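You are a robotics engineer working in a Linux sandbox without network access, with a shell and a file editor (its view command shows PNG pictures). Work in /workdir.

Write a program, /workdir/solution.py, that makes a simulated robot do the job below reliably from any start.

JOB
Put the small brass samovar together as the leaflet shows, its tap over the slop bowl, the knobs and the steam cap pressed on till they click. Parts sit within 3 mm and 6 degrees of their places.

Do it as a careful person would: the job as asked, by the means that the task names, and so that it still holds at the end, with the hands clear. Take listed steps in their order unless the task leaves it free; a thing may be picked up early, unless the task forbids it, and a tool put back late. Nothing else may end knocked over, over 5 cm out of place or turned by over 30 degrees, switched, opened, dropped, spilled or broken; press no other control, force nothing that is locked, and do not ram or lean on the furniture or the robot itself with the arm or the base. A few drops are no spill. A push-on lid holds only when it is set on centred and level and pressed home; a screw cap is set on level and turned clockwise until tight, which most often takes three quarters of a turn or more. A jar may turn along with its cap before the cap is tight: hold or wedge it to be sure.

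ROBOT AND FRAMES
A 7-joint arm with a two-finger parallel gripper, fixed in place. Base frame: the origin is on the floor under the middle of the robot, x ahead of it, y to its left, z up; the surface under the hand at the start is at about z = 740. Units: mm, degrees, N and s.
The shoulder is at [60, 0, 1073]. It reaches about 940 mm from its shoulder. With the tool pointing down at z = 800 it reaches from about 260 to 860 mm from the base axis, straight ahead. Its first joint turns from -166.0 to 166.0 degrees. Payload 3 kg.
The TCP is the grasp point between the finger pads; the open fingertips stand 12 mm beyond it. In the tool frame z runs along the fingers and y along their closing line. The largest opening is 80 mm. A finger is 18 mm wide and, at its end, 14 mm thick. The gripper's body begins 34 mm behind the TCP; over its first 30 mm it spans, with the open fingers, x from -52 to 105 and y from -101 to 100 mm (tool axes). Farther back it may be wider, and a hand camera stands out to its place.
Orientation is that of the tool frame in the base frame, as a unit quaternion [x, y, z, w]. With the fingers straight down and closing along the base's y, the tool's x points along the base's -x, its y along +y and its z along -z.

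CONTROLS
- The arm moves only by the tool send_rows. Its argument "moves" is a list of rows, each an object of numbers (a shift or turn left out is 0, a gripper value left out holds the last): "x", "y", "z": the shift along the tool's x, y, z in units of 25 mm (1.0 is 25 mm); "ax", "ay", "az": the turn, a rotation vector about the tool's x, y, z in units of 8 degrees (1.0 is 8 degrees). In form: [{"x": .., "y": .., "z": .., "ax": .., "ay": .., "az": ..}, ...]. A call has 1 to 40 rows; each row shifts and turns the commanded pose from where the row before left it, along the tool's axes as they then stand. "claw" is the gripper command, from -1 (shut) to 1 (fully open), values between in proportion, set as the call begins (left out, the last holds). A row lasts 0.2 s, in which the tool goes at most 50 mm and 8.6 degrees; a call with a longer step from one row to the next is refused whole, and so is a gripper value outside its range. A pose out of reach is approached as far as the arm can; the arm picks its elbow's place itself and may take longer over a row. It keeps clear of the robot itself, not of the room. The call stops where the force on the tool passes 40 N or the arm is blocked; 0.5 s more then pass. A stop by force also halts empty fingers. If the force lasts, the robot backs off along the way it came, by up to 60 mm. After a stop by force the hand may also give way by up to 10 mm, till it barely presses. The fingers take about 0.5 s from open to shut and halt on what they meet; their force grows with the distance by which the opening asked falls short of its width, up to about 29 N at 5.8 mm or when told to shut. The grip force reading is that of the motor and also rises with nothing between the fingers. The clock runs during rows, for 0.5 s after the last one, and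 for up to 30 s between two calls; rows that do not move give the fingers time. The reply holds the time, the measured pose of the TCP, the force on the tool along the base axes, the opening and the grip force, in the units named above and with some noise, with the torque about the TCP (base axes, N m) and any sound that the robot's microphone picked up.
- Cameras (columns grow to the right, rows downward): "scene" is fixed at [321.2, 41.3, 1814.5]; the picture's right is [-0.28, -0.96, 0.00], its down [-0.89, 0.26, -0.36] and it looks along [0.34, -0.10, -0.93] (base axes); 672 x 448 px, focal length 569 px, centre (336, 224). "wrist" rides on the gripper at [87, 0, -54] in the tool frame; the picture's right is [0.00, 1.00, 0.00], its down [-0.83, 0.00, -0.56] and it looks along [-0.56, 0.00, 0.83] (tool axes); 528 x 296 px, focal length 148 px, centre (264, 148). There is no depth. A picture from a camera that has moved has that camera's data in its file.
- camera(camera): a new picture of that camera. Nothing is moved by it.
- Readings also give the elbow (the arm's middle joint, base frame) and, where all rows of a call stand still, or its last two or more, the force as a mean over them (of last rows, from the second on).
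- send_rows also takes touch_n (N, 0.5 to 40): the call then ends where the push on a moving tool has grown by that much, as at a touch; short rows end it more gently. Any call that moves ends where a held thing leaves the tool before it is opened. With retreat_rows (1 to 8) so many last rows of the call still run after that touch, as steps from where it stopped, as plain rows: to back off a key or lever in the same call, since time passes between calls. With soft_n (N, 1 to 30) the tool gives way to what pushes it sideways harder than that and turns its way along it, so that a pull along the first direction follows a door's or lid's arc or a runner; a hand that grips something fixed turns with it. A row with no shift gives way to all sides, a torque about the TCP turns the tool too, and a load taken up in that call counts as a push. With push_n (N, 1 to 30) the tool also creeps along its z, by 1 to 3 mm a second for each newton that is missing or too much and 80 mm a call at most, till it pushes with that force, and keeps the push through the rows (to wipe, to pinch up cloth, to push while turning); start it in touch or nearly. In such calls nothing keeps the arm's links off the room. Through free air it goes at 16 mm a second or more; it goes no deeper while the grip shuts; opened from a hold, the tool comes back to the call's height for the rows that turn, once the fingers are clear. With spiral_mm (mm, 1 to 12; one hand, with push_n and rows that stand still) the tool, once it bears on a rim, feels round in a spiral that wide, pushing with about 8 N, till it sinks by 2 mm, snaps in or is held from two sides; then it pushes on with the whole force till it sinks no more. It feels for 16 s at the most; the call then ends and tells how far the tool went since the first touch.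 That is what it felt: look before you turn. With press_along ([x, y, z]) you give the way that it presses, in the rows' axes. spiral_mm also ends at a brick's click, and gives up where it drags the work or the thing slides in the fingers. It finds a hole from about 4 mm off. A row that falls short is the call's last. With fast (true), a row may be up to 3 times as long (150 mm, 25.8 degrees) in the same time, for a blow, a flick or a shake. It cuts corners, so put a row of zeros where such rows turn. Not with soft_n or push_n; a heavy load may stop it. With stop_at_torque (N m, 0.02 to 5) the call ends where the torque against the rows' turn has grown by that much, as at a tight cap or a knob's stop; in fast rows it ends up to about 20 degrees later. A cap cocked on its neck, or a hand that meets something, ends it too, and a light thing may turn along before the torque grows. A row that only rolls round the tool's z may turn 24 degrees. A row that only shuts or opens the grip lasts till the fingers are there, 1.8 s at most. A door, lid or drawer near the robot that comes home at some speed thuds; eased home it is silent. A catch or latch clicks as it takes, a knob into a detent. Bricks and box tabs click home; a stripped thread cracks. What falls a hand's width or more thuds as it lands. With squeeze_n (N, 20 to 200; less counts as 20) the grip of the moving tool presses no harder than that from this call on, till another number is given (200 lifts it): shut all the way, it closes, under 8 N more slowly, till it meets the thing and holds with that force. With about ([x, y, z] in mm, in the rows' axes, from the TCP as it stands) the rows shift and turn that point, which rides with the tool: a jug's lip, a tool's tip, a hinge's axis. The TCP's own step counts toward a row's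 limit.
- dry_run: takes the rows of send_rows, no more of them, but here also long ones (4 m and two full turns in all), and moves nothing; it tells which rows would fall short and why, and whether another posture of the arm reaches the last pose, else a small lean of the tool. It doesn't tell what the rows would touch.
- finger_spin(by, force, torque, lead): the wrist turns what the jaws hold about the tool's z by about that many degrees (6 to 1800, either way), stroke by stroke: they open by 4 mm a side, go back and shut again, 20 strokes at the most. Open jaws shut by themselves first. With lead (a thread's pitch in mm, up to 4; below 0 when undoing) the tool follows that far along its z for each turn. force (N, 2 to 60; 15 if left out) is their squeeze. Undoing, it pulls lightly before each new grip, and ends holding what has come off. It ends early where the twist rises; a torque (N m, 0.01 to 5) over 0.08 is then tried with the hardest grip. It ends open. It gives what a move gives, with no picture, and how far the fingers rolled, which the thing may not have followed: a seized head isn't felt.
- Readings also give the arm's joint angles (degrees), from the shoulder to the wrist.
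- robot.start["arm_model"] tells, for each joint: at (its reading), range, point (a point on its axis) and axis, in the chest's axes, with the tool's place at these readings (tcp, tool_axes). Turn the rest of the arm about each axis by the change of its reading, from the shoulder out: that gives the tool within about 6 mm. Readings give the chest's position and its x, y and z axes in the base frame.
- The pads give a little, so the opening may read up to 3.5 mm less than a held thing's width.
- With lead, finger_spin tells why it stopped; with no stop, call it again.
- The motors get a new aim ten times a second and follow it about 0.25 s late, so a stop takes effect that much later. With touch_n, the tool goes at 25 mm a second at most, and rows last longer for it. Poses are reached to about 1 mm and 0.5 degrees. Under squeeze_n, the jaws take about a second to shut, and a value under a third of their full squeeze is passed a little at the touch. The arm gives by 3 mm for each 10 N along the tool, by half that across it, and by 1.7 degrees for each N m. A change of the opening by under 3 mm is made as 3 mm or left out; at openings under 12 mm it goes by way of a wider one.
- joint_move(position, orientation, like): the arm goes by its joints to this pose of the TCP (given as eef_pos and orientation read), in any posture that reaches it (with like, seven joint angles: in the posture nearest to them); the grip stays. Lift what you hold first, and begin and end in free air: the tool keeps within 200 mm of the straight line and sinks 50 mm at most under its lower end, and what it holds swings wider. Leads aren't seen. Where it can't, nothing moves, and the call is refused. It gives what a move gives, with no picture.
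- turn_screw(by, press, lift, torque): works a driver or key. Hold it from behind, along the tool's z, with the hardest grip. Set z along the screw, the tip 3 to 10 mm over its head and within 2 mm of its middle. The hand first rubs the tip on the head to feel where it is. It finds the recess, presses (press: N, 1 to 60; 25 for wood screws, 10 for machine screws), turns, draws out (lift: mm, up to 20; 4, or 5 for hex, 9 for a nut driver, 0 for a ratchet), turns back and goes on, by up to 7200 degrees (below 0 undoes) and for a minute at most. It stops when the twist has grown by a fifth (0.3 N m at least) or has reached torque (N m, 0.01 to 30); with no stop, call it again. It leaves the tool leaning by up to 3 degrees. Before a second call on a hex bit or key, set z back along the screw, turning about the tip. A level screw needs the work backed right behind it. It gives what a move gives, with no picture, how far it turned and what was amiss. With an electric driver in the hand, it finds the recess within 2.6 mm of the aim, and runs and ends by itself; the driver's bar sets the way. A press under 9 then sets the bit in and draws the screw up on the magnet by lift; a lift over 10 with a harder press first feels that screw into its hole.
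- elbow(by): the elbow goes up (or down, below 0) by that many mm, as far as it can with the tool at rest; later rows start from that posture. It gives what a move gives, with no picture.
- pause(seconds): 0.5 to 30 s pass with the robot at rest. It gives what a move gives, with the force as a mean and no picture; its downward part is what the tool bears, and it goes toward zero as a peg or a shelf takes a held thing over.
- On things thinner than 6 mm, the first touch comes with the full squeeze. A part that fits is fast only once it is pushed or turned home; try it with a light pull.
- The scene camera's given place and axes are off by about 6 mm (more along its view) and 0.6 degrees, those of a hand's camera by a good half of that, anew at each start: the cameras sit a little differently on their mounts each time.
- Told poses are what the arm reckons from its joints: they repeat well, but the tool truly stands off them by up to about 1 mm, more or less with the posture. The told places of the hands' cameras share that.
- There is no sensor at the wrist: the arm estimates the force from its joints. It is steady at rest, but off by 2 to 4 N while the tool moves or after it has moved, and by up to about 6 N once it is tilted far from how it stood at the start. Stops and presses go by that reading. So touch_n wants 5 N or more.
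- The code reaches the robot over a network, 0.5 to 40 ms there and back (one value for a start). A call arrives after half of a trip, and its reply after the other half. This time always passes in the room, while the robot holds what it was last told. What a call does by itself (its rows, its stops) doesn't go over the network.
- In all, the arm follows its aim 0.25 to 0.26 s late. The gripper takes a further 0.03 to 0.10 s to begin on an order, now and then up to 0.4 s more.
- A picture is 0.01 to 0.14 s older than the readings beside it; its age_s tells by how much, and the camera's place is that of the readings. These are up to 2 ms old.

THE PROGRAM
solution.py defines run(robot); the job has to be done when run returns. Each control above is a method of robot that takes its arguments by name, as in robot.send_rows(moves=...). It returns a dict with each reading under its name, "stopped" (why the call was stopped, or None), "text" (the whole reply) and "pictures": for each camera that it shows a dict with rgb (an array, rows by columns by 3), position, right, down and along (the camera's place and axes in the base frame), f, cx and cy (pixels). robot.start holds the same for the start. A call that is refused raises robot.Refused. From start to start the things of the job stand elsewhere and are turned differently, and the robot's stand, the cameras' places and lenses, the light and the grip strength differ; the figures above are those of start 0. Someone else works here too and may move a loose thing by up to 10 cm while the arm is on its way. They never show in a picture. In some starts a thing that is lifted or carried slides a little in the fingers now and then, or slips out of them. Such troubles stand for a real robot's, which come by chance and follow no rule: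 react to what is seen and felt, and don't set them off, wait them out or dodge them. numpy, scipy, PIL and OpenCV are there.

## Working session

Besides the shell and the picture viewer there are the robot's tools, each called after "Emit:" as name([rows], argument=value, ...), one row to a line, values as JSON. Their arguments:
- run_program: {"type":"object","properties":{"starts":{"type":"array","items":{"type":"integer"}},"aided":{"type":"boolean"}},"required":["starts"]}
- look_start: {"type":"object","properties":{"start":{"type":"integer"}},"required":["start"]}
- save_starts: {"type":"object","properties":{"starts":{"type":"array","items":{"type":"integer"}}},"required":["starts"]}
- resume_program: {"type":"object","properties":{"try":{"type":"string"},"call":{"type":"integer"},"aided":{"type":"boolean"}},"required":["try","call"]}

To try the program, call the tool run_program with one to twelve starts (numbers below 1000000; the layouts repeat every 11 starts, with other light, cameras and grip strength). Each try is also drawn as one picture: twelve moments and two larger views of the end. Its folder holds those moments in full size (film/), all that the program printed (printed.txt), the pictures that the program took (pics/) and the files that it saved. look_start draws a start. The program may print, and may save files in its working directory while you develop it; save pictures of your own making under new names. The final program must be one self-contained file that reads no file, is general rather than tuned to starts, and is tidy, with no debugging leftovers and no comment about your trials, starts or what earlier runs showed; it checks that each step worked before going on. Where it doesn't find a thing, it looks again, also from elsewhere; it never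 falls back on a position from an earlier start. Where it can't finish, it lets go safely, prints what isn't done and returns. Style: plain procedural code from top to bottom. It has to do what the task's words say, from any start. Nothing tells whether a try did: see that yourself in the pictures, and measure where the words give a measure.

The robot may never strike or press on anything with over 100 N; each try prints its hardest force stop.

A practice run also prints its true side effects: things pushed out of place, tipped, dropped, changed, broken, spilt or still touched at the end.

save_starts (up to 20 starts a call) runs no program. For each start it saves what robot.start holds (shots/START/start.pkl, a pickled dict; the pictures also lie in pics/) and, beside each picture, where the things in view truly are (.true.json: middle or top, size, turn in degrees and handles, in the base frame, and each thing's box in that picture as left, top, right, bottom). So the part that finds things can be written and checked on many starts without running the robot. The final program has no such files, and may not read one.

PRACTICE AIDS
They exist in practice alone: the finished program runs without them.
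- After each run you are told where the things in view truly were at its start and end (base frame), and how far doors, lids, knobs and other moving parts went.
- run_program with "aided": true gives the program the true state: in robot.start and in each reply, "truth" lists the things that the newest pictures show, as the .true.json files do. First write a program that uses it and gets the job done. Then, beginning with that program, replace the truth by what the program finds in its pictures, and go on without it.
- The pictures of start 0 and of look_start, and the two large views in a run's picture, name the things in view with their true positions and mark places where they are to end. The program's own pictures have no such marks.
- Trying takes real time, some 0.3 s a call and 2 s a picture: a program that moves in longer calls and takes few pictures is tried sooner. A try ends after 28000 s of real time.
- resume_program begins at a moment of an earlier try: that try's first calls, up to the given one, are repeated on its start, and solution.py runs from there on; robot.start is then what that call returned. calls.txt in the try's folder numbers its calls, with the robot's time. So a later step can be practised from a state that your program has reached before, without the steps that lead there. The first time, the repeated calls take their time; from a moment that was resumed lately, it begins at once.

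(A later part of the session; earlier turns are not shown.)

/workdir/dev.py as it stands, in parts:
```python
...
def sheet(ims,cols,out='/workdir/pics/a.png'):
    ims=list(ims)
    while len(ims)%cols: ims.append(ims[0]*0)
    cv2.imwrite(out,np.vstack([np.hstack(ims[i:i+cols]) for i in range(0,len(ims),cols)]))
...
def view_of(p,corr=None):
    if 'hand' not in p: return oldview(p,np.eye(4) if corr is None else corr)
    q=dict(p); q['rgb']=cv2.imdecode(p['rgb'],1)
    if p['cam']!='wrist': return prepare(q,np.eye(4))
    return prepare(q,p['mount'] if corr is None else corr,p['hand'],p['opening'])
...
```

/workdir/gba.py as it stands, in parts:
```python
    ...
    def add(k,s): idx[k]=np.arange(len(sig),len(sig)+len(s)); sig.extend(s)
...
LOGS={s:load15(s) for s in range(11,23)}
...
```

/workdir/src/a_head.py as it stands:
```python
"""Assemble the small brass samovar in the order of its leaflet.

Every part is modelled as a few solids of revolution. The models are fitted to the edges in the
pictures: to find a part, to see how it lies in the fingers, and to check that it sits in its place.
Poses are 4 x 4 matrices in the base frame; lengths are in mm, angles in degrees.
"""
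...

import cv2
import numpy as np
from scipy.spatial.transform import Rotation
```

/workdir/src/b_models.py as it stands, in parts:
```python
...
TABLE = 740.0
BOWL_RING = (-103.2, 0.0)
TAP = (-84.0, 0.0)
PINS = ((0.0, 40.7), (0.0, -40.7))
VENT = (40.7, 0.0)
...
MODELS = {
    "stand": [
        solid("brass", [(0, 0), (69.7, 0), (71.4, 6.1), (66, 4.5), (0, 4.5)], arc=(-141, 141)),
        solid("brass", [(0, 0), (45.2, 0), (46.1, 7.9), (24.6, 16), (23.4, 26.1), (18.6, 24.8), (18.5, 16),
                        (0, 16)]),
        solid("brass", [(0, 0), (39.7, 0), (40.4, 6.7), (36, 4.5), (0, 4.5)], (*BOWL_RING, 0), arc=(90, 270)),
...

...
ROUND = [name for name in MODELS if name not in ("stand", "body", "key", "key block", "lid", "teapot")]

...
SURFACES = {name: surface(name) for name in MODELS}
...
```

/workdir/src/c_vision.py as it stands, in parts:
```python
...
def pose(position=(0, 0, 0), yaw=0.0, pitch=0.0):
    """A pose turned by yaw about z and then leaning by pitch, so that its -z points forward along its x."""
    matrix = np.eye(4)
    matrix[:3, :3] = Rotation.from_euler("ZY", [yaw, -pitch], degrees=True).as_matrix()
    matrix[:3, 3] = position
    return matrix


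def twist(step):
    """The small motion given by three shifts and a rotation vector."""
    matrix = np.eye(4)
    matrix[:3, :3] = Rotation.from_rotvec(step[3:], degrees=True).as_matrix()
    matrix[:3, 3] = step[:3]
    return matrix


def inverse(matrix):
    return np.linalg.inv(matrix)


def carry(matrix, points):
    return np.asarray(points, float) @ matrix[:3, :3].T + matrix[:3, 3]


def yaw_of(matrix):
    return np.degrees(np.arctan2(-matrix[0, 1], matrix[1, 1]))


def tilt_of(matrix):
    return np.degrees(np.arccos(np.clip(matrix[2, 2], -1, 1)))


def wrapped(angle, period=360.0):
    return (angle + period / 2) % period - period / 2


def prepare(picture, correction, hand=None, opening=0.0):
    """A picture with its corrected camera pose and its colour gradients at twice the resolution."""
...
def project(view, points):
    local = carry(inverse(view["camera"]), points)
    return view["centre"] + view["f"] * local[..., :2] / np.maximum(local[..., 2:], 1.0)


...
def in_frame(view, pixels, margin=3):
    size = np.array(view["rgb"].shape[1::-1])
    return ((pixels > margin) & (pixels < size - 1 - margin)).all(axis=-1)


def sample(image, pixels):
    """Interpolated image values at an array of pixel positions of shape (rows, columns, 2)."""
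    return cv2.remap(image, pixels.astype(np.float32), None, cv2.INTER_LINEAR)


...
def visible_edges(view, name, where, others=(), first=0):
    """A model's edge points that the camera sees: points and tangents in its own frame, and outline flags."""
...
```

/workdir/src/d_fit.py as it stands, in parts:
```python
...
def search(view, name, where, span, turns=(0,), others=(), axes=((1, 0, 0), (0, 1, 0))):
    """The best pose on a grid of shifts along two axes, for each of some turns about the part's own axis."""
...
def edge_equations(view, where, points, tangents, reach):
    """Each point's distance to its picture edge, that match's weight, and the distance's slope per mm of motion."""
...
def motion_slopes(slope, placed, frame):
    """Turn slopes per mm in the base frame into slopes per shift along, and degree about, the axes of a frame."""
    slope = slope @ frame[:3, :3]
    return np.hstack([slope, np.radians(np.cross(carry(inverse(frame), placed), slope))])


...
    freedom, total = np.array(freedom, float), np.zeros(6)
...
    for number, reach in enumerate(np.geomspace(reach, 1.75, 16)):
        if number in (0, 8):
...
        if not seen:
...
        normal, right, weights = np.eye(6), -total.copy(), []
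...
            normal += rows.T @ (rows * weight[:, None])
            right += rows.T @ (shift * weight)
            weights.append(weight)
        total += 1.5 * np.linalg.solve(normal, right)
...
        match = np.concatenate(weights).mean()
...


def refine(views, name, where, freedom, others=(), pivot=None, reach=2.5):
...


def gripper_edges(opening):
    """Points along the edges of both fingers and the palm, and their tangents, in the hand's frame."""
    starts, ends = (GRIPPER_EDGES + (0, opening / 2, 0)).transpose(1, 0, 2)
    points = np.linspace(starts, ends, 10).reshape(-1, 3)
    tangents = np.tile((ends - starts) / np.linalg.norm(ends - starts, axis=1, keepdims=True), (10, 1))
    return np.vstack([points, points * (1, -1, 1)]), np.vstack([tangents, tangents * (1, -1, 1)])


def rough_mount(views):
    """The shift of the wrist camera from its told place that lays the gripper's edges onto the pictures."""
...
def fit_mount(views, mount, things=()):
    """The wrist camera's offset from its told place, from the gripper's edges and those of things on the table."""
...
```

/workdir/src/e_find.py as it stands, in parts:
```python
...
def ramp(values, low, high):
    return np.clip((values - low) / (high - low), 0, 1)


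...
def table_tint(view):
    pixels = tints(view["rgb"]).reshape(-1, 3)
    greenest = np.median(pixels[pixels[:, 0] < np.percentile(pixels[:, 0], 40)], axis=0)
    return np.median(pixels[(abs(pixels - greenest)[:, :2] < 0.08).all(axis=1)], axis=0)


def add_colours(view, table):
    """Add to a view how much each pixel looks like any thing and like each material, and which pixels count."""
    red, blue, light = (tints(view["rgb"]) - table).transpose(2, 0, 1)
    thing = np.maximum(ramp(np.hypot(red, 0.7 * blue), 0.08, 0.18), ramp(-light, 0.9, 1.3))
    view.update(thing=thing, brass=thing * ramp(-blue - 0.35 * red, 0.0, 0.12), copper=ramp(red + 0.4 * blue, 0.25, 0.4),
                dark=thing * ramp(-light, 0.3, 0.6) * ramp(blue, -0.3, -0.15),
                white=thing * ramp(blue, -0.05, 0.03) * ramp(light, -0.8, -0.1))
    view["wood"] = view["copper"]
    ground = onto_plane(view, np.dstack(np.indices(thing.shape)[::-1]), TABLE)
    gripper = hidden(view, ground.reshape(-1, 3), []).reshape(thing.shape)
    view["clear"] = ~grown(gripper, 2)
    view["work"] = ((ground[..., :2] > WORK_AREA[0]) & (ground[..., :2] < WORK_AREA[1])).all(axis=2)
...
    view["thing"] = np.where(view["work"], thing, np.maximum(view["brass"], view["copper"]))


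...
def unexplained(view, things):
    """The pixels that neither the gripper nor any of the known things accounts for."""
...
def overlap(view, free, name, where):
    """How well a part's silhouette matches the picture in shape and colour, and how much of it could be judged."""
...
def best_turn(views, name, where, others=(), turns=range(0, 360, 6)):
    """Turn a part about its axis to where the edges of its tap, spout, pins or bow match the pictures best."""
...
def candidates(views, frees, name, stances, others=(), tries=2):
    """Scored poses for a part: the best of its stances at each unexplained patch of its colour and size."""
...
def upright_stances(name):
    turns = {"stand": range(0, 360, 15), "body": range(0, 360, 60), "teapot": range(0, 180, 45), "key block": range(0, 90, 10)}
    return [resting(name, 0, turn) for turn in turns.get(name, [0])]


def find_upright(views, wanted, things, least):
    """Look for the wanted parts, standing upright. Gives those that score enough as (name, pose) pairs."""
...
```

View /workdir/pics/a.png

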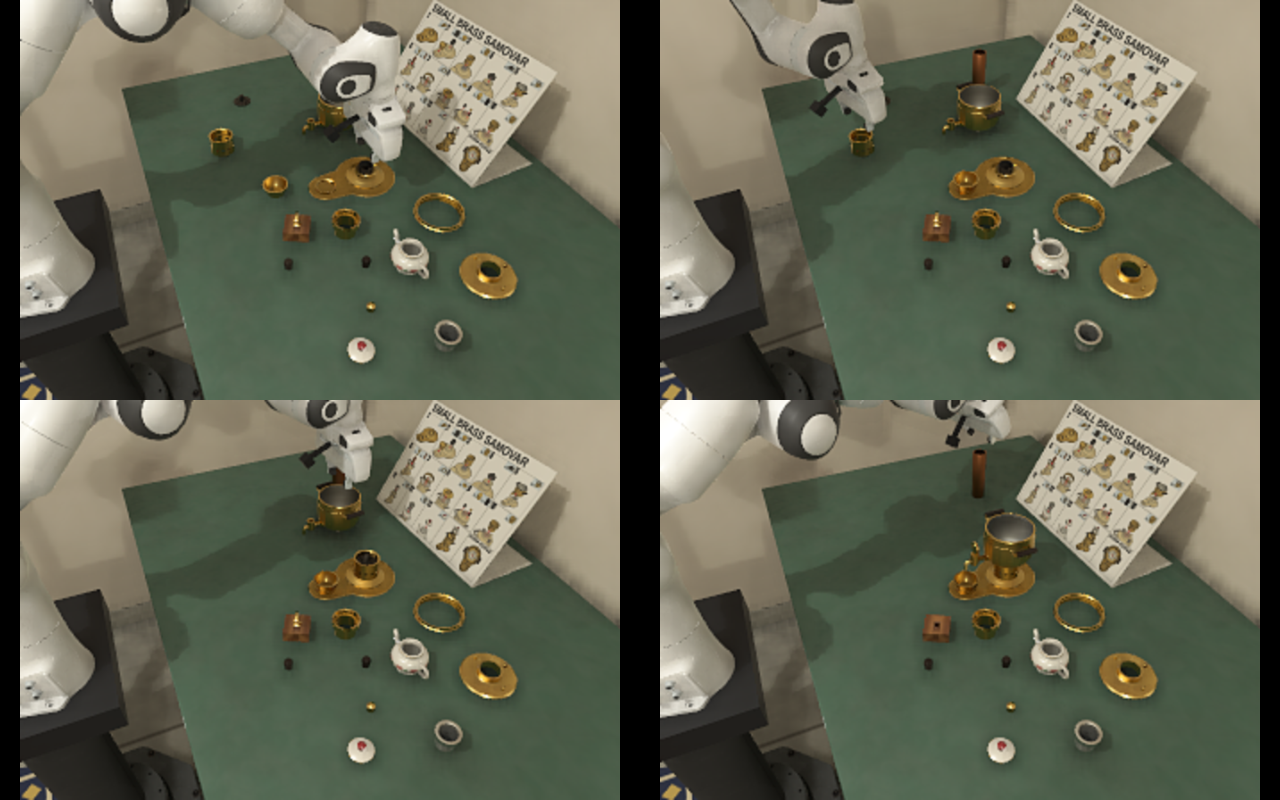

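```bash
cd /workdir; python3 - <<'EOF'
def edit(f,*pairs):
    s=open(f).read()
    for a,b in pairs:
        assert a in s,a
        s=s.replace(a,b)
    open(f,'w').write(s)
edit('src/b_models.py',('ROUND = [','MODELS["second knob"] = MODELS["knob"]\nROUND = ['))
s=open('src/d_fit.py').read()
a=s.index('def refine('); b=s.index('def gripper_edges')
s=s[:a]+'''def shift_onto_edges(views, things, freedom, pivot, others=(), reach=2.5):
    """The motion that pulls things, as one piece, onto the picture edges, and the share of their edges that match.
    Freedom is how far they may well be off: three shifts along the pivot's axes and three turns about them."""
    freedom, total = np.array(freedom, float), np.zeros(6)
    motion, match = np.eye(4), 0.0
    for number, reach in enumerate(np.geomspace(reach, 1.75, 16)):
        if number in (0, 8):
            moved = [(name, motion @ where) for name, where in things]
            seen = [(view, things[k][1], *visible_edges(view, *moved[k], [*moved[:k], *moved[k + 1:], *others])[:2])
                    for view in views for k in range(len(things))]
            seen = [entry for entry in seen if len(entry[2]) >= 8]
        if not seen:
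            return motion, 0.0
        normal, right, weights = np.eye(6), -total.copy(), []
        for view, where, points, tangents in seen:
            shift, weight, slope = edge_equations(view, motion @ where, points, tangents, reach)
            rows = motion_slopes(slope, carry(motion @ where, points), pivot) * freedom
            normal += rows.T @ (rows * weight[:, None])
            right += rows.T @ (shift * weight)
            weights.append(weight)
        total += 1.5 * np.linalg.solve(normal, right)
        motion = pivot @ twist(total * freedom) @ inverse(pivot)
        match = np.concatenate(weights).mean()
    return motion, match


def refine(views, name, where, freedom, others=(), pivot=None, reach=2.5):
    """One part's pose pulled onto the picture edges, and the share of its edges that match."""
    motion, match = shift_onto_edges(views, [(name, where)], freedom, where if pivot is None else pivot, others, reach)
    return motion @ where, match


'''+s[b:]
open('src/d_fit.py','w').write(s)
edit('src/e_find.py',('''    view["thing"] = np.where(''','''    view["pale"] = thing * ramp(light, -0.6, -0.2)
    view["thing"] = np.where('''))
EOF
cat > src/f_motion.py <<'EOF'
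# ---------------------------------------------------------------- moving the hand
# The hand's frame is the tool's, turned so that z is up and the camera is behind when the fingers point down.

TOOL = np.diag([-1.0, 1.0, -1.0, 1.0])
SHOULDER = np.array([60.0, 0.0, 1073.0])

arm = {}      # the latest readings, and the camera's mount
room = {}     # the table's tint, and where the leaflet stands
world = {}    # the pose of every part that has been found
built = []    # the parts that sit in their places


def bearing_of(position):
    return np.degrees(np.arctan2(position[1] - SHOULDER[1], position[0] - SHOULDER[0]))


def raised(matrix, height):
    return pose((0, 0, height)) @ matrix


def at_height(matrix, height):
    return raised(matrix, height - matrix[2, 3])


def apart(first, second):
    return np.linalg.norm(first[:3, 3] - second[:3, 3])


def note(reply):
    """Keep a reply's readings."""
    hand = np.eye(4)
    hand[:3, :3] = Rotation.from_quat(reply["orientation"]).as_matrix()
    hand[:3, 3] = reply["eef_pos"]
    sounds = " ".join(line for line in reply["text"].splitlines() if line.startswith("heard"))
    arm.update(hand=hand @ TOOL, opening=reply["grip_width"], push=reply["force"][2], joints=reply["joint angles"],
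               clicked=arm.get("clicked", False) or "snap" in sounds or "click" in sounds)


def coordinates(hand):
    """A hand pose as position, lean (a rotation vector) and yaw, with the yaw counted the way the wrist turns."""
    axis = np.array([-hand[1, 2], hand[0, 2], 0.0])
    lean = Rotation.from_rotvec(axis * tilt_of(hand) / max(np.linalg.norm(axis), 1e-9), degrees=True)
    middle = bearing_of(hand[:3, 3]) + 45
    yaw = yaw_of(lean.inv().as_matrix() @ hand[:3, :3])
    return np.array([*hand[:3, 3], *lean.as_rotvec(degrees=True), middle + wrapped(yaw - middle)])


def between(first, last, step):
    """Hand poses on the straight way from one pose to another, at most step mm and 8 degrees apart."""
    start, change = coordinates(first), coordinates(last) - coordinates(first)
    count = int(max(np.linalg.norm(change[:3]) / step, (np.linalg.norm(change[3:6]) + abs(change[6])) / 8)) + 1
    return [twist(here[:6]) @ pose(yaw=here[6]) for here in np.linspace(start, start + change, count + 1)[1:]]


def move(robot, *waypoints, step=40.0, **options):
    """Go through the waypoints in straight lines, halting at each. Tells whether the hand got to the last."""
    rows, last = [], arm["hand"]
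    for waypoint in waypoints:
        for following in between(last, waypoint, step):
            delta = TOOL @ inverse(last) @ following @ TOOL
            numbers = [*delta[:3, 3] / 25, *Rotation.from_matrix(delta[:3, :3]).as_rotvec(degrees=True) / 8]
            rows.append(dict(zip(("x", "y", "z", "ax", "ay", "az"), map(float, numbers))))
            last = following
        rows += [{"x": 0.0}] * (2 if step > 10 else 0)
    for first in range(0, len(rows), 40):
        reply = robot.send_rows(moves=rows[first:first + 40], **options)
        note(reply)
        if reply["stopped"]:
            return False
    return apart(arm["hand"], last) < 6


def settle(robot, goal):
    """Go a short way to a pose and take out what the arm's play leaves over."""
    for step in (8.0, 2.0, 2.0):
        if not move(robot, goal, step=step) or apart(arm["hand"], goal) < 0.3:
            break
    return apart(arm["hand"], goal) < 2


def claw(width):
    return float(np.clip(width / 40 - 1, -1, 1))


def set_fingers(robot, width):
    note(robot.send_rows(moves=[{"x": 0.0}] * 3, claw=claw(width)))


def raise_elbow(robot):
    """Bring the elbow back up if turning the wrist has swung it to one side."""
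    if abs(arm["joints"][2]) > 15:
        try:
            note(robot.elbow(by=150))
        except robot.Refused:
            pass


def look(robot):
    reply = robot.camera(camera="wrist")
    note(reply)
    view = prepare(reply["pictures"]["wrist"], arm["mount"], arm["hand"], arm["opening"])
    if "tint" in room:
        add_colours(view, room["tint"])
    return view


EOF
cat > src/g_plan.py <<'EOF'
# ---------------------------------------------------------------- keeping clear of things

MAP_CORNER, MAP_SHAPE, MAP_CELL = np.array([100.0, -800.0]), (550, 800), 2.0


def box(xs, ys, zs, spacing=5.0):
    """Points on the faces of a box."""
    axes = [np.linspace(*span, int((span[1] - span[0]) / spacing) + 2) for span in (xs, ys, zs)]
    points = np.stack(np.meshgrid(*axes), axis=-1).reshape(-1, 3)
    return points[((points == points.min(axis=0)) | (points == points.max(axis=0))).any(axis=1)]


def disc(radius, height, spacing=7.0):
    points = np.mgrid[-radius:radius + 1:spacing, -radius:radius + 1:spacing, height:height + 1].reshape(3, -1).T
    return points[np.hypot(points[:, 0], points[:, 1]) <= radius]


FINGER = np.vstack([box((-9, 9), (0, 14.5), (-12, 5), 4), box((-9, 9), (2, 20), (5, 13), 4),
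                    box((-9, 9), (2, 26.5), (13, 34))])
PALM = np.vstack([box((-16, 16), (-100, 100), (34, 38)), box((-32, 32), (-102, 102), (40, 100), 7),
                  box((32, 52), (-50, 50), (46, 100), 7), box((-105, -32), (-50, 50), (38, 80), 7),
                  disc(125, 155)])


def hand_points(opening):
    finger = FINGER + (0, opening / 2, 0)
    return np.vstack([finger, finger * (1, -1, 1), PALM])


def everything_but(*names):
    return [(name, where) for name, where in world.items() if name not in names]


def cells(points):
    return tuple(np.clip(np.round((points[:, :2] - MAP_CORNER) / MAP_CELL), 0, np.subtract(MAP_SHAPE, 1)).astype(int).T)


def find_backdrop(views):
    """The cells of the map taken up by the leaflet and all that is behind it."""
    ground = np.dstack([*(np.indices(MAP_SHAPE) * MAP_CELL + MAP_CORNER[:, None, None]), np.full(MAP_SHAPE, TABLE)])
    covered, seen = np.ones(MAP_SHAPE, bool), np.zeros(MAP_SHAPE, bool)
    for view in views:
        pixels = project(view, ground)
        shown = in_frame(view, pixels) & (sample(np.float32(unexplained(view, everything_but())), pixels) > 0.9)
        covered &= ~shown | (sample(np.float32(view["pale"]), pixels) > 0.5)
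        seen |= shown
    large = cv2.morphologyEx(np.uint8(covered & seen & (ground[..., 0] > 800)), cv2.MORPH_OPEN, np.ones((5, 40)))
    return np.maximum.accumulate(large, axis=0) > 0


def height_map(things, margin):
    """How high things stand over each cell of the table, with each widened by a margin."""
    heights = np.where(room["backdrop"], TABLE + 350, TABLE).astype(np.float32)
    for name, where in things:
        points = carry(where, SURFACES[name]).astype(np.float32)
        np.maximum.at(heights, cells(points), points[:, 2])
    return cv2.dilate(heights, cv2.getStructuringElement(cv2.MORPH_ELLIPSE, (2 * int(margin / MAP_CELL) + 1,) * 2))


def clearance(heights, hand, points):
    """How far the hand could sink before one of the points, which ride with it, meets something."""
    placed = carry(hand, points)
    return (placed[:, 2] - heights[cells(placed)]).min()


def stretch(hand):
    """How far the wrist is from the shoulder with the hand at this pose."""
    flange = carry(hand, (0, 0, 210)) - SHOULDER
    along = flange @ hand[:3, 2]
    return np.hypot(np.sqrt(max(flange @ flange - along ** 2, 0)) - 88, along)


def reachable(hand):
    return 250 < stretch(hand) < 706 and abs(coordinates(hand)[6] - bearing_of(hand[:3, 3]) - 45) < 150


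def awkwardness(hand, points, maps, lift):
    """The cost of working at a hand pose, coming from lift mm above it. Infinite where that can't be done."""
    if not (reachable(hand) and reachable(raised(hand, lift))):
        return np.inf
    placed = carry(hand, points)
    tight, wide = (heights[cells(placed)] for heights in maps)
    if (placed[:, 2] - tight).min() < 0.5:
        return np.inf
    crowding = ramp(-(placed[:, 2] - wide)[wide > TABLE].min(initial=8), -8, 4)
    turn = wrapped(yaw_of(hand) - bearing_of(hand[:3, 3])) / 90
    return 2.5 * crowding + 0.6 * turn ** 2 + tilt_of(hand) / 12 + 1.5 * ramp(stretch(hand), 690, 706)


def route(goal, points, heights, gap):
    """Waypoints to a goal: level legs, each no higher than it takes to clear what is under it by the gap."""
    start = arm["hand"]

    def level(first, last):
        way = [first, *between(first, last, 14.0)]
        return max(hand[2, 3] - clearance(heights, hand, points) for hand in way) + gap

    def length(first, last):
        return np.linalg.norm(first[:2, 3] - last[:2, 3])

    direct = max(level(start, goal), min(start[2, 3], goal[2, 3]))
    best = ((length(start, goal) - 60) * (direct - TABLE), [at_height(start, direct), at_height(goal, direct)])
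    if length(start, goal) > 150 and direct > start[2, 3] + 40:
        for angle in range(90, 271, 30):
            for distance in (150, 210):
                via = pose(carry(pose(yaw=angle), (distance, 0, 0))) @ goal
                low, high = level(start, via), max(level(via, goal), min(start[2, 3], goal[2, 3]))
                cost = length(start, via) * (low - TABLE) + distance * (high - TABLE)
                waypoints = [at_height(start, low), at_height(via, low), at_height(via, high), at_height(goal, high)]
                if cost < best[0] and all(reachable(waypoint) for waypoint in waypoints[1:]):
                    best = (cost, waypoints)
    waypoints = [start, *best[1], goal]
    return [last for first, last in zip(waypoints, waypoints[1:]) if apart(first, last) > 1 or last is goal]


def travel(robot, goal, load=None, **options):
    """Take the hand to a pose, clear of everything. The load is the held part's name and its pose in the hand."""
    if load is None:
        points, heights = hand_points(80), height_map(everything_but(), 12)
        top = max(hand[2, 3] - clearance(heights, hand, points) + 20 for hand in between(arm["hand"], goal, 14.0))
        top = max(top, arm["hand"][2, 3], goal[2, 3])
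        return move(robot, at_height(arm["hand"], top), at_height(goal, top), goal, **options)
    points = np.vstack([hand_points(arm["opening"]), carry(load[1], SURFACES[load[0]][::5])])
    return move(robot, *route(goal, points, height_map(everything_but(load[0]), 14), 18), step=30.0, **options)


EOF
cat > src/h_job.py <<'EOF'
# ---------------------------------------------------------------- the job

# How a part is held: the height of the grasp over its foot, the opening before, in and after the hold, and the
# turns of the hand against the part that its shape allows. Body and ring are held from inside.
Grip = namedtuple("Grip", "height before width after turns")
ANY = range(0, 360, 15)
GRIPS = {
    "ash cup": Grip(23, 56, 34.8, 48, ANY), "slop bowl": Grip(22, 78, 57, 70, ANY), "collar": Grip(38, 79, 58.5, 72, ANY),
    "grate": Grip(20, 32, 11.3, 18, ANY), "body": Grip(91, 56, 73.8, 60, ANY), "key": Grip(43, 46, 26.7, 38, (0, 180)),
    "tube": Grip(128, 60, 37.8, 50, ANY), "ring": Grip(21, 50, 67.5, 55, ANY),
    "lid": Grip(27, 62, 48, 58, [turn for turn in range(0, 360, 5) if 25 <= turn % 90 <= 65]),
    "steam cap": Grip(15, 36, 14.7, 24, ANY), "knob": Grip(19, 38, 17.3, 27, ANY), "second knob": Grip(19, 38, 17.3, 27, ANY),
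    "crown": Grip(36, 79, 58, 72, ANY), "teapot": Grip(60, 66, 47, 62, (60, 75, 90, 105, 120, 240, 255, 270, 285, 300)),
    "sieve": Grip(43, 66, 44, 60, ANY), "china lid": Grip(28, 36, 13.6, 30, ANY)}

# Where a part goes, in the leaflet's order: the part that centres it, its place in that part's frame,
# the height of its foot over the table, and how deep it goes in.
Seat = namedtuple("Seat", "guide offset height depth")
SEATS = {
    "ash cup": Seat("stand", (0, 0), 16, 10), "slop bowl": Seat("stand", BOWL_RING, 4.5, 4),
    "collar": Seat("stand", (0, 0), 16, 22), "grate": Seat("collar", (0, 0), 45, 15), "body": Seat("collar", (0, 0), 50, 18),
    "key": Seat("body", TAP, 76, 21), "tube": Seat("body", (0, 0), 53, 20), "ring": Seat("body", (0, 0), 139, 7),
    "lid": Seat("ring", (0, 0), 150, 40), "steam cap": Seat("lid", VENT, 161.5, 9), "knob": Seat("lid", PINS[0], 161.5, 10),
    "second knob": Seat("lid", PINS[1], 161.5, 10), "crown": Seat("tube", (0, 0), 176, 14),
    "teapot": Seat("crown", (0, 0), 206, 10), "sieve": Seat("teapot", (0, 0), 232, 30), "china lid": Seat("sieve", (0, 0), 265, 7)}
PRESSED = ("steam cap", "knob", "second knob")
LOOKOUTS = [(560, -280), (560, 0), (560, 280), (770, 280), (780, 0), (770, -280)]


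def top_of(name, where):
    return carry(where, SURFACES[name])[:, 2].max()


def level(where, height=None):
    return pose((*where[:2, 3], where[2, 3] if height is None else height), yaw_of(where))


def seat_of(name):
    seat = SEATS[name]
    yaw = yaw_of(world["body" if name == "key" else "stand"])
    return pose((*carry(world[seat.guide], (*seat.offset, 0))[:2], TABLE + seat.height), yaw)


def survey(robot):
    """Look over the table, find how the camera sits on the hand, and find every part."""
    views = []
    for x, y in LOOKOUTS:
        move(robot, pose((x, y, TABLE + 230)), claw=1.0)
        views.append(look(robot))
    arm["mount"] = fit_mount(views, rough_mount(views[:3]))
    room["tint"] = table_tint(views[1])
    for view in views:
        add_colours(view, room["tint"])
    for least in (0.65, 0.55, 0.45):
        wanted = [name for name in MODELS if name not in world and name != "key"]
        world.update(find_upright(views, wanted, everything_but(), least))
        if least == 0.65 or len(wanted) > 5:
            arm["mount"] = fit_mount(views, arm["mount"], everything_but("key block"))
    if "key block" in world:
        world["key"] = raised(world["key block"], 6)
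    room["backdrop"] = find_backdrop(views)


def search_for(robot, name):
    """Find a part that isn't where it was: look round its last place, then all over the table."""
    last = world.pop(name, None)
    spots = [] if last is None else [last[:2, 3] + offset for offset in ((10, 0), (-40, 90), (-40, -90))]
    views = []
    for x, y in spots + LOOKOUTS:
        spot = pose((x, y, TABLE + 190), bearing_of((x, y)) / 2)
        while stretch(spot) > 690:
            spot[:2, 3] *= 0.98
        points, heights = hand_points(80), height_map(everything_but(), 12)
        travel(robot, raised(spot, max(0, 25 - clearance(heights, spot, points))), claw=1.0)
        views = views[-3:] + [look(robot)]
        if len(views) < 2:
            continue
        frees = [unexplained(view, everything_but()) for view in views]
        found = candidates(views, frees, name, upright_stances(name), everything_but())
        say('search', name, [(round(s, 2), P(w)) for s, w in found[:3]])
        if found and found[0][0] > 0.55:
            world[name] = found[0][1]
            return True
    return False


def sight(views, name):
    """Fit a loose part to close views. Tells whether it is there."""
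    others, where = everything_but(name), world[name]
    if name in ("lid", "key", "body", "teapot") and len(views) == 1:
        where = refine(views, name, search(views[0], name, where, 6, others=others), (2, 2, 0, 0, 0, 0), others)[0]
        where = best_turn(views, name, where, others, range(0, 180 if name == "key" else 360, 4))
    else:
        where = search(views[-1], name, where, 6 if len(views) == 1 else 2, others=others)
    where, match = refine(views, name, where, (2, 2, 0, 0, 0, 3 * (name not in ROUND)), others)
    shape = overlap(views[-1], views[-1]["clear"], name, where)[0]
    say('sight', name, P(where), 'match %.2f shape %.2f' % (match, shape), ERR(name, where))
    if match < 0.2 or shape < 0.4:
        return False
    world[name] = where
    return True


def plan(name):
    """The best hand pose for taking a part, and the turn about the vertical with which it is then set in its seat."""
    grip, where, seat = GRIPS[name], world[name], seat_of(name)
    maps = [height_map(everything_but(name), margin) for margin in (4, 14)]
    seat_maps = [height_map([thing for thing in everything_but(name, SEATS[name].guide)], margin) for margin in (2, 10)]
    taking, leaving = hand_points(grip.before), hand_points(grip.after)
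    spins = ANY if name in ROUND else (0, 180) if name == "key" else (0,)
    best = (np.inf, None, None)
    for pitch in (0, 4, 8, 12, 16, 20, 24, 28, 32, -8, -16, -24, 38, 44, 50):
        if abs(pitch) / 6 > best[0]:
            continue
        holds = {turn: pose((0, 0, grip.height), turn, pitch) for turn in grip.turns}
        placing = {turn % 360: None for turn in np.add.outer(list(grip.turns), list(spins)).ravel()}
        for turn in placing:
            placing[turn] = awkwardness(seat @ pose((0, 0, grip.height), turn, pitch), leaving, seat_maps, SEATS[name].depth + 45)
        for turn, hold in holds.items():
            spin = min(spins, key=lambda spin: placing[(turn + spin) % 360])
            cost = awkwardness(where @ hold, taking, maps, 70) + placing[(turn + spin) % 360]
            if cost < best[0]:
                best = (cost, hold, spin)
    say('plan', name, 'cost %.2f' % best[0], best[1] is not None and (P(where @ best[1]), best[2]))
    return best[1:]


def holding(name):
    return abs(arm["opening"] - GRIPS[name].width) < 4.5


def pick_up(robot, name):
    """Take a part. Gives its pose in the hand and the turn for setting it down, or None."""
    grip = GRIPS[name]
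    hold, spin = plan(name)
    if hold is None:
        return None
    over = top_of(name, world[name]) + 24 - (world[name] @ hold)[2, 3]
    travel(robot, raised(world[name] @ hold, over + 45), claw=claw(grip.before))
    raise_elbow(robot)
    far = look(robot)
    planned = world[name]
    if not sight([far], name):
        search_for(robot, name)
        return None
    if abs(wrapped(yaw_of(world[name]) - yaw_of(planned))) > 8:
        hold, spin = plan(name)
        if hold is None:
            return None
        move(robot, raised(world[name] @ hold, over + 45))
    move(robot, raised(world[name] @ hold, over), step=15.0)
    planned = world[name]
    if not sight([far, look(robot)], name) or apart(planned, world[name]) > 3:
        return None
    goal = world[name] @ hold
    settle(robot, raised(goal, over - 6))
    move(robot, goal, step=4.0, touch_n=9)
    if arm["hand"][2, 3] < goal[2, 3] + 3:
        settle(robot, goal)
        set_fingers(robot, 80 if grip.before < grip.width else 0)
        if holding(name):
            where, match = refine([look(robot)], name, world[name], (1, 1, 0, 0, 0, name not in ROUND), everything_but(name))
            in_hand = inverse(arm["hand"]) @ where
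            say('gripped', name, arm["opening"], 'match %.2f' % match, vec(in_hand @ hold), ERR(name, where))
            return in_hand, spin
        set_fingers(robot, grip.before)
    move(robot, raised(arm["hand"], over), step=10.0)
    return None


def follow_stack(views, name, names):
    """Fit the named parts of the samovar to the views and move the whole samovar with them."""
    pivot = level(world[names[-1]])
    things = [(part, world[part]) for part in names]
    motion, match = shift_onto_edges(views, things, (1, 1, 0, 0, 0, 0.7 * any(part not in ROUND for part in names)), pivot, everything_but(*names), 3)
    say('stack', names, vec(inverse(pivot) @ motion @ pivot), 'match %.2f' % match)
    if match < 0.17:
        return False
    for part in names:
        world[part] = motion @ world[part]
    return True


def lower(robot, goal, depth):
    """Lower the held part into its seat, trying again a little to each side if it lands on the rim."""
    for dx, dy in ((0, 0), (1.2, 0), (-1.2, 0), (0, 1.2), (0, -1.2), (1.8, 1.8), (-1.8, 1.8), (-1.8, -1.8), (1.8, -1.8)):
        aim = pose((dx, dy, 0)) @ goal
        settle(robot, raised(aim, depth + 3))
        move(robot, raised(aim, -0.5), step=2.5, touch_n=8)
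        short = arm["hand"][2, 3] - goal[2, 3]
        say('lowered', (dx, dy), 'short %.1f' % short, 'off', (arm["hand"] - aim)[:2, 3], arm["push"])
        if short < 2.5 or arm["clicked"]:
            return True
        move(robot, raised(arm["hand"], depth + 5 - short), step=5.0)
    return False


def press(robot, goal):
    """Press straight down, a little harder each time, till the part clicks."""
    for _ in range(12):
        if arm["clicked"] or arm["push"] > 30 or arm["hand"][2, 3] < goal[2, 3] - 3:
            break
        move(robot, at_height(goal, arm["hand"][2, 3] - 1.6), step=2.0)
    say('pressed', arm["clicked"], arm["push"], (arm["hand"] - goal)[:3, 3])
    move(robot, at_height(goal, arm["hand"][2, 3] + 0.3 * max(arm["push"], 0)), step=3.0)


def put_in_place(robot, name, in_hand, spin):
    """Carry the held part to its seat and set it in. Tells whether it got there."""
    grip, seat = GRIPS[name], SEATS[name]
    arm["clicked"] = False
    move(robot, raised(arm["hand"], 25 if name == "key" else 10), step=6.0)
    goal = seat_of(name) @ pose(yaw=spin) @ inverse(in_hand)
    if holding(name):
        travel(robot, raised(goal, seat.depth + 14), (name, in_hand))
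        raise_elbow(robot)
    if not holding(name):
        say('DROPPED', name)
        world[name] = level(arm["hand"] @ in_hand, TABLE)
        search_for(robot, name)
        return False
    view = look(robot)
    where, match = refine([view], name, arm["hand"] @ in_hand, (1, 0.3, 1, 0.5, 2, name not in ROUND), everything_but(name), arm["hand"], 3.5)
    say('held', name, vec(inverse(arm["hand"]) @ where @ inverse(in_hand)), 'match %.2f' % match)
    world[name] = where
    in_hand = inverse(arm["hand"]) @ where
    follow_stack([view], name, [seat.guide])
    target = seat_of(name) @ pose(yaw=spin)
    goal = target @ inverse(in_hand)
    if name in PRESSED:
        seated = lower(robot, raised(goal, 3.5), seat.depth - 3.5)
        if seated:
            press(robot, goal)
    else:
        seated = lower(robot, goal, seat.depth)
    world[name] = arm["hand"] @ in_hand
    set_fingers(robot, grip.after)
    move(robot, at_height(arm["hand"], top_of(name, target) + 22), step=6.0)
    if name in PRESSED and seated and not arm["clicked"]:
        set_fingers(robot, 0)
        on_top = pose((*target[:2, 3], top_of(name, target) + 12), yaw_of(goal))
        settle(robot, raised(on_top, 8))
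        move(robot, on_top, step=2.0, touch_n=8)
        press(robot, on_top)
    move(robot, at_height(arm["hand"], top_of(name, target) + 45), step=12.0, claw=1.0 if name not in PRESSED else claw(50))
    view = look(robot)
    where, match = refine([view], name, target, (1.5, 1.5, 0, 0, 0, 2 * (name not in ROUND)), everything_but(name))
    free, match2 = refine([view], name, where, (2, 2, 2, 2, 2, 0), everything_but(name))
    say('placed', name, vec(inverse(target) @ where), 'match %.2f' % match, 'free', vec(inverse(where) @ free), '%.2f' % match2, ERR(name, where))
    world[name] = where
    return seated


def run(robot):
    arm["mount"] = np.eye(4)
    note(robot.start)
    survey(robot)
    say('survey', vec(arm["mount"]), [(name, ERR(name, where)) for name, where in world.items()])
    for name in SEATS:
        for attempt in range(6):
            if name not in world and not search_for(robot, name):
                continue
            taken = pick_up(robot, name)
            if taken and put_in_place(robot, name, *taken):
                built.append(name)
                break
        else:
            print("Not done:", ", ".join(part for part in SEATS if part not in built))
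            break
    travel(robot, pose((450, 0, TABLE + 330)), claw=1.0)
EOF
sed -i 's/^import cv2/from collections import namedtuple\n\nimport cv2/' src/a_head.py
cat > devtail.py <<'EOF'

# ---------------------------------------------------------------- development logging
import pickle, time, sys, traceback
np.set_printoptions(precision=1, suppress=True, linewidth=170)
LOG = []; TRUTH = {}; CALLS = [0]; LAST = ['']
NAMES={'stand':'samovar stand','slop bowl':'slop bowl','ash cup':'ash cup','collar':'draught collar','grate':'fire grate','body':'samovar body','tube':'fire tube','key':'tap key','ring':'rim ring','lid':'brass lid','crown':'samovar crown','teapot':'flowered teapot','sieve':'leaf sieve','china lid':'china lid','knob':'lid knob','second knob':'lid knob','steam cap':'steam cap'}
OUT = open('trace.txt', 'w')
def say(*a): print(f'[{CALLS[0]}]', *a, file=OUT, flush=True)
def P(T): return f'{T[:3,3]} yaw {yaw_of(T):.0f} tilt {tilt_of(T):.0f}'
def vec(M): return np.array([*M[:3,3],*Rotation.from_matrix(M[:3,:3]).as_rotvec(degrees=True)])
def ERR(n, T):
    ts = TRUTH.get(NAMES.get(n), [])
    if not ts: return ''
    U = min((pose((*t['centre'][:2],t['foot_top_z'][0]),t['yaw']+90)@pose(({'stand':36.3,'body':26}.get(n,0),0,0)) for t in ts), key=lambda U: apart(U, T))
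    return f"err {(T-U)[:3,3]}" + ('' if n in ROUND else f' {wrapped(yaw_of(T)-yaw_of(U)):.1f}')
class Logged:
    def __init__(s, robot): s.r = robot; s.Refused = robot.Refused; s.start = robot.start; s.keep(robot.start)
    def keep(s, r):
        t = r.get('truth')
        if t:
            t = t['things'] if isinstance(t, dict) else t
            for n in {x['name'] for x in t}: TRUTH[n] = [x for x in t if x['name'] == n]
    def __getattr__(s, name):
        f = getattr(s.r, name)
        def call(**kw):
            r = f(**kw); CALLS[0] += 1; s.keep(r)
            who = '/'.join(fr.name for fr in traceback.extract_stack()[:-1] if fr.name not in ('run', '<module>', 'move', 'look') and fr.filename == call.__code__.co_filename)
            if name == 'camera':
                p = dict(r['pictures'][kw['camera']]); p['rgb'] = cv2.imencode('.png', np.asarray(p['rgb'], np.uint8))[1]; note(r)
                p.update(cam=kw['camera'], hand=arm['hand'], opening=arm['opening'], tag=who, call=CALLS[0], truth=r.get('truth'), mount=arm.get('mount'), world=dict(world), built=list(built), tint=room.get('tint'))
                LOG.append(p); print(f'   [{CALLS[0]}] picture {len(LOG)-1} {who}', file=OUT)
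            elif name != 'dry_run':
                extra = [l for l in r['text'].split('\n') if not l.startswith(('time', 'eef_pos', 'orientation', 'force', 'wrist_torque', 'grip_width', 'finger_force', 'joint angles', 'elbow', 'chest', 'joints allow', 'stops so far', 'stopped in', 'mean force')) and l.strip()]
                print(f"   [{CALLS[0]}] {who} {name[:5]}", {k: round(v, 2) for k, v in kw.items() if k not in ('moves', 'position', 'orientation', 'like')} or '', 't', r['time'], r['eef_pos'], 'F', r['force'], 'w', r['grip_width'], 'q', [round(x) for x in r['joint angles']], ('STOP ' + r['stopped'][:90]) if r['stopped'] else '', extra or '', file=OUT, flush=True)
            return r
        return call
_run = run
def run(robot):
    t = time.process_time()
    try: _run(Logged(robot))
    except Exception:
        say(traceback.format_exc()); raise
    finally:
        pickle.dump(LOG, open('log.pkl', 'wb')); pickle.dump(room, open('room.pkl', 'wb')); say('END built', len(built), 'pictures', len(LOG), 'cpu', round(time.process_time() - t))
EOF
cat >> dev.py <<'EOF'
def say(*a): print(*a)
def P(T): return f'{T[:3,3]} yaw {yaw_of(T):.0f} tilt {tilt_of(T):.0f}'
def ERR(*a): return ''
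EOF
cat > t14.py <<'EOF'
from gba import *
C,insts=pickle.load(open('truth15.pkl','rb')); ims=[]
import io,contextlib
for s in range(11,22):
    V=[view_of(p,C[s]) for p in LOGS[s][1:7]]; tt=table_tint(V[1]); world.clear()
    for v in V: add_colours(v,tt)
    for I in insts:
        if I['start']==s and 3 in I['pics']: world['second knob' if I['name'] in world else I['name']]=I['T0']
    world['key block']=raised(world['key'],-6); world.setdefault('steam cap',pose((560,-300,740))); room['backdrop']=find_backdrop(V)
    h=height_map(everything_but(),2); ims.append(cv2.resize(np.uint8(np.clip(h-740,0,100)*2.5)[::-1,::-1],None,fx=.5,fy=.5)); out=[]
    for n in SEATS:
        if n not in world: world[n]=pose((480,-200,740))
        with contextlib.redirect_stdout(io.StringIO()) as f: hold,spin=plan(n)
        if hold is None: out.append(n+' NONE')
        else: out.append(f"{n[:5]} {f.getvalue().split('cost ')[1][:3]} {yaw_of(world[n]@hold):.0f}>{yaw_of(seat_of(n)@pose(yaw=spin)@hold):.0f} p{tilt_of(hold):.0f}")
        world[n]=seat_of(n)
    print(s,np.argwhere(room['backdrop'][:,250:550]).min(0)[0]*2+100,' | '.join(out),flush=True)
sheet(ims,4)
EOF
OMP_NUM_THREADS=1 python3 t14.py
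```

```text
11 956 ash c 0.0 18>5 p0 | slop  0.0 3>5 p0 | colla 2.1 71>5 p12 | grate 0.0 35>5 p0 | body 3.0 20>20 p16 | key 0.0 4>-10 p0 | tube 0.0 28>5 p0 | ring NONE | lid 9.9 -25>-60 p28 | steam 0.7 -59>-10 p4 | knob 0.4 -29>80 p0 | secon 0.3 -30>65 p0 | crown 0.5 61>5 p0 | teapo 0.4 -55>-70 p0 | sieve 0.0 -25>5 p0 | china 0.0 -32>5 p0
12 940 ash c 1.4 55>5 p8 | slop  0.0 4>5 p0 | colla 1.3 36>5 p8 | grate 0.6 27>-10 p4 | body 0.7 -12>-10 p4 | key 0.0 -27>5 p0 | tube 0.6 34>-10 p4 | ring 7.0 -21>5 p12 | lid 8.8 -44>-40 p28 | steam 3.3 -30>5 p16 | knob 2.6 -14>-85 p12 | secon 4.0 -28>-55 p8 | crown 0.0 -9>5 p0 | teapo 1.1 -74>-55 p4 | sieve 0.6 -27>5 p4 | china 0.6 -44>5 p4
13 918 ash c 1.3 18>-2 p8 | slop  0.0 -2>-2 p0 | colla 1.3 36>-2 p8 | grate 1.3 39>-2 p8 | body 1.3 18>13 p8 | key 0.0 9>-2 p0 | tube 6.3 4>-2 p38 | ring NONE | lid 6.8 -20>-32 p12 | steam 3.7 30>-2 p16 | knob 4.7 -6>58 p12 | secon 4.1 -4>-62 p8 | crown 0.1 1>-2 p0 | teapo 0.7 59>58 p0 | sieve 0.0 -36>-2 p0 | china 0.0 -37>-2 p0
14 934 ash c 0.0 12>3 p0 | slop  0.0 22>3 p0 | colla 0.0 33>3 p0 | grate 0.0 38>3 p0 | body 2.0 7>18 p12 | key 0.0 -22>3 p0 | tube 0.0 34>3 p0 | ring NONE | lid NONE | steam 4.2 30>3 p8 | knob 0.9 55>93 p0 | secon 0.3 -30>-72 p0 | crown 0.1 17>3 p0 | teapo 0.4 -70>-57 p0 | sieve 0.0 -29>3 p0 | china 0.0 -33>3 p0
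15 940 ash c 0.0 33>-0 p0 | slop  0.0 -1>-0 p0 | colla 0.0 36>-0 p0 | grate 0.0 38>-0 p0 | body 0.0 5>-0 p0 | key 0.0 -28>-0 p0 | tube 4.7 27>-0 p28 | ring 3.9 -12>0 p8 | lid 10. 132>130 p24 | steam 0.0 -30>-0 p0 | knob 0.5 -22>90 p0 | secon 0.5 -30>-90 p0 | crown 0.0 -15>-0 p0 | teapo 0.3 -57>-60 p0 | sieve 0.0 -30>0 p0 | china 0.0 -39>-0 p0
16 938 ash c 0.0 16>13 p0 | slop  0.2 -53>13 p0 | colla 0.0 27>13 p0 | grate 0.0 28>-2 p0 | body 0.0 -5>13 p0 | key 0.0 6>-2 p0 | tube 2.0 32>-2 p12 | ring 3.8 1>-2 p8 | lid 8.9 -33>-27 p32 | steam 0.1 15>-2 p0 | knob 0.5 -28>88 p0 | secon 0.5 -16>-92 p0 | crown 0.3 43>-2 p0 | teapo 0.3 -58>-62 p0 | sieve 0.3 -31>-2 p0 | china 0.0 -49>-2 p0
17 932 ash c 0.0 26>-1 p0 | slop  0.0 8>-1 p0 | colla 0.0 23>-1 p0 | grate 0.0 48>-1 p0 | body 0.6 10>-1 p4 | key 0.0 -24>-1 p0 | tube 4.7 28>-1 p28 | ring 4.9 55>-1 p8 | lid 7.5 -48>-26 p28 | steam 2.3 -2>-1 p12 | knob 0.5 -7>89 p0 | secon 0.5 -22>-91 p0 | crown 0.2 40>-1 p0 | teapo 0.4 -71>-61 p0 | sieve 0.0 -39>-1 p0 | china 0.0 -30>-1 p0
18 936 ash c 0.0 18>2 p0 | slop  0.0 21>2 p0 | colla 0.0 36>2 p0 | grate 0.0 42>2 p0 | body 0.6 11>2 p4 | key 0.0 -13>2 p0 | tube 0.0 25>2 p0 | ring 4.4 -18>2 p8 | lid 7.8 -26>-28 p28 | steam 1.5 15>2 p8 | knob 0.5 -20>92 p0 | secon 0.5 -23>-88 p0 | crown 0.0 -8>2 p0 | teapo 0.3 -64>-58 p0 | sieve 0.0 -28>2 p0 | china 0.0 -39>2 p0
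19 956 ash c 0.0 20>16 p0 | slop  0.0 20>1 p0 | colla 0.0 28>16 p0 | grate 8.8 -47>1 p28 | body 0.0 -4>16 p0 | key 0.0 -4>1 p0 | tube 0.0 25>1 p0 | ring 3.8 -3>1 p8 | lid 5.9 -22>-54 p16 | steam 0.6 60>1 p0 | knob 0.5 -14>91 p0 | secon 0.5 -22>-89 p0 | crown 0.8 38>1 p4 | teapo 0.4 -74>-59 p0 | sieve 0.0 -38>1 p0 | china 0.0 -36>1 p0
20 950 ash c 0.0 19>4 p0 | slop  0.0 -29>4 p0 | colla 0.0 36>4 p0 | grate 0.0 35>4 p0 | body 1.4 -13>19 p8 | key 0.0 -7>4 p0 | tube 1.2 28>4 p4 | ring NONE | lid 5.7 -28>-26 p8 | steam 0.0 -30>4 p0 | knob 0.4 -15>79 p0 | secon 0.5 -28>-86 p0 | crown 0.1 5>4 p0 | teapo 0.3 -65>-56 p0 | sieve 0.0 -35>4 p0 | china 0.0 -34>4 p0
21 900 ash c 0.0 13>30 p0 | slop  0.0 20>-0 p0 | colla 0.0 31>30 p0 | grate 0.0 32>-0 p0 | body 2.0 -5>-0 p12 | key 0.0 8>-0 p0 | tube 3.5 23>-0 p20 | ring NONE | lid 6.8 -50>-60 p20 | steam 2.1 -30>-0 p12 | knob 0.5 -1>90 p0 | secon 0.5 -18>-90 p0 | crown 0.7 28>-0 p4 | teapo 0.3 -58>-60 p0 | sieve 0.0 -37>0 p0 | china 0.0 -41>-0 p0
```

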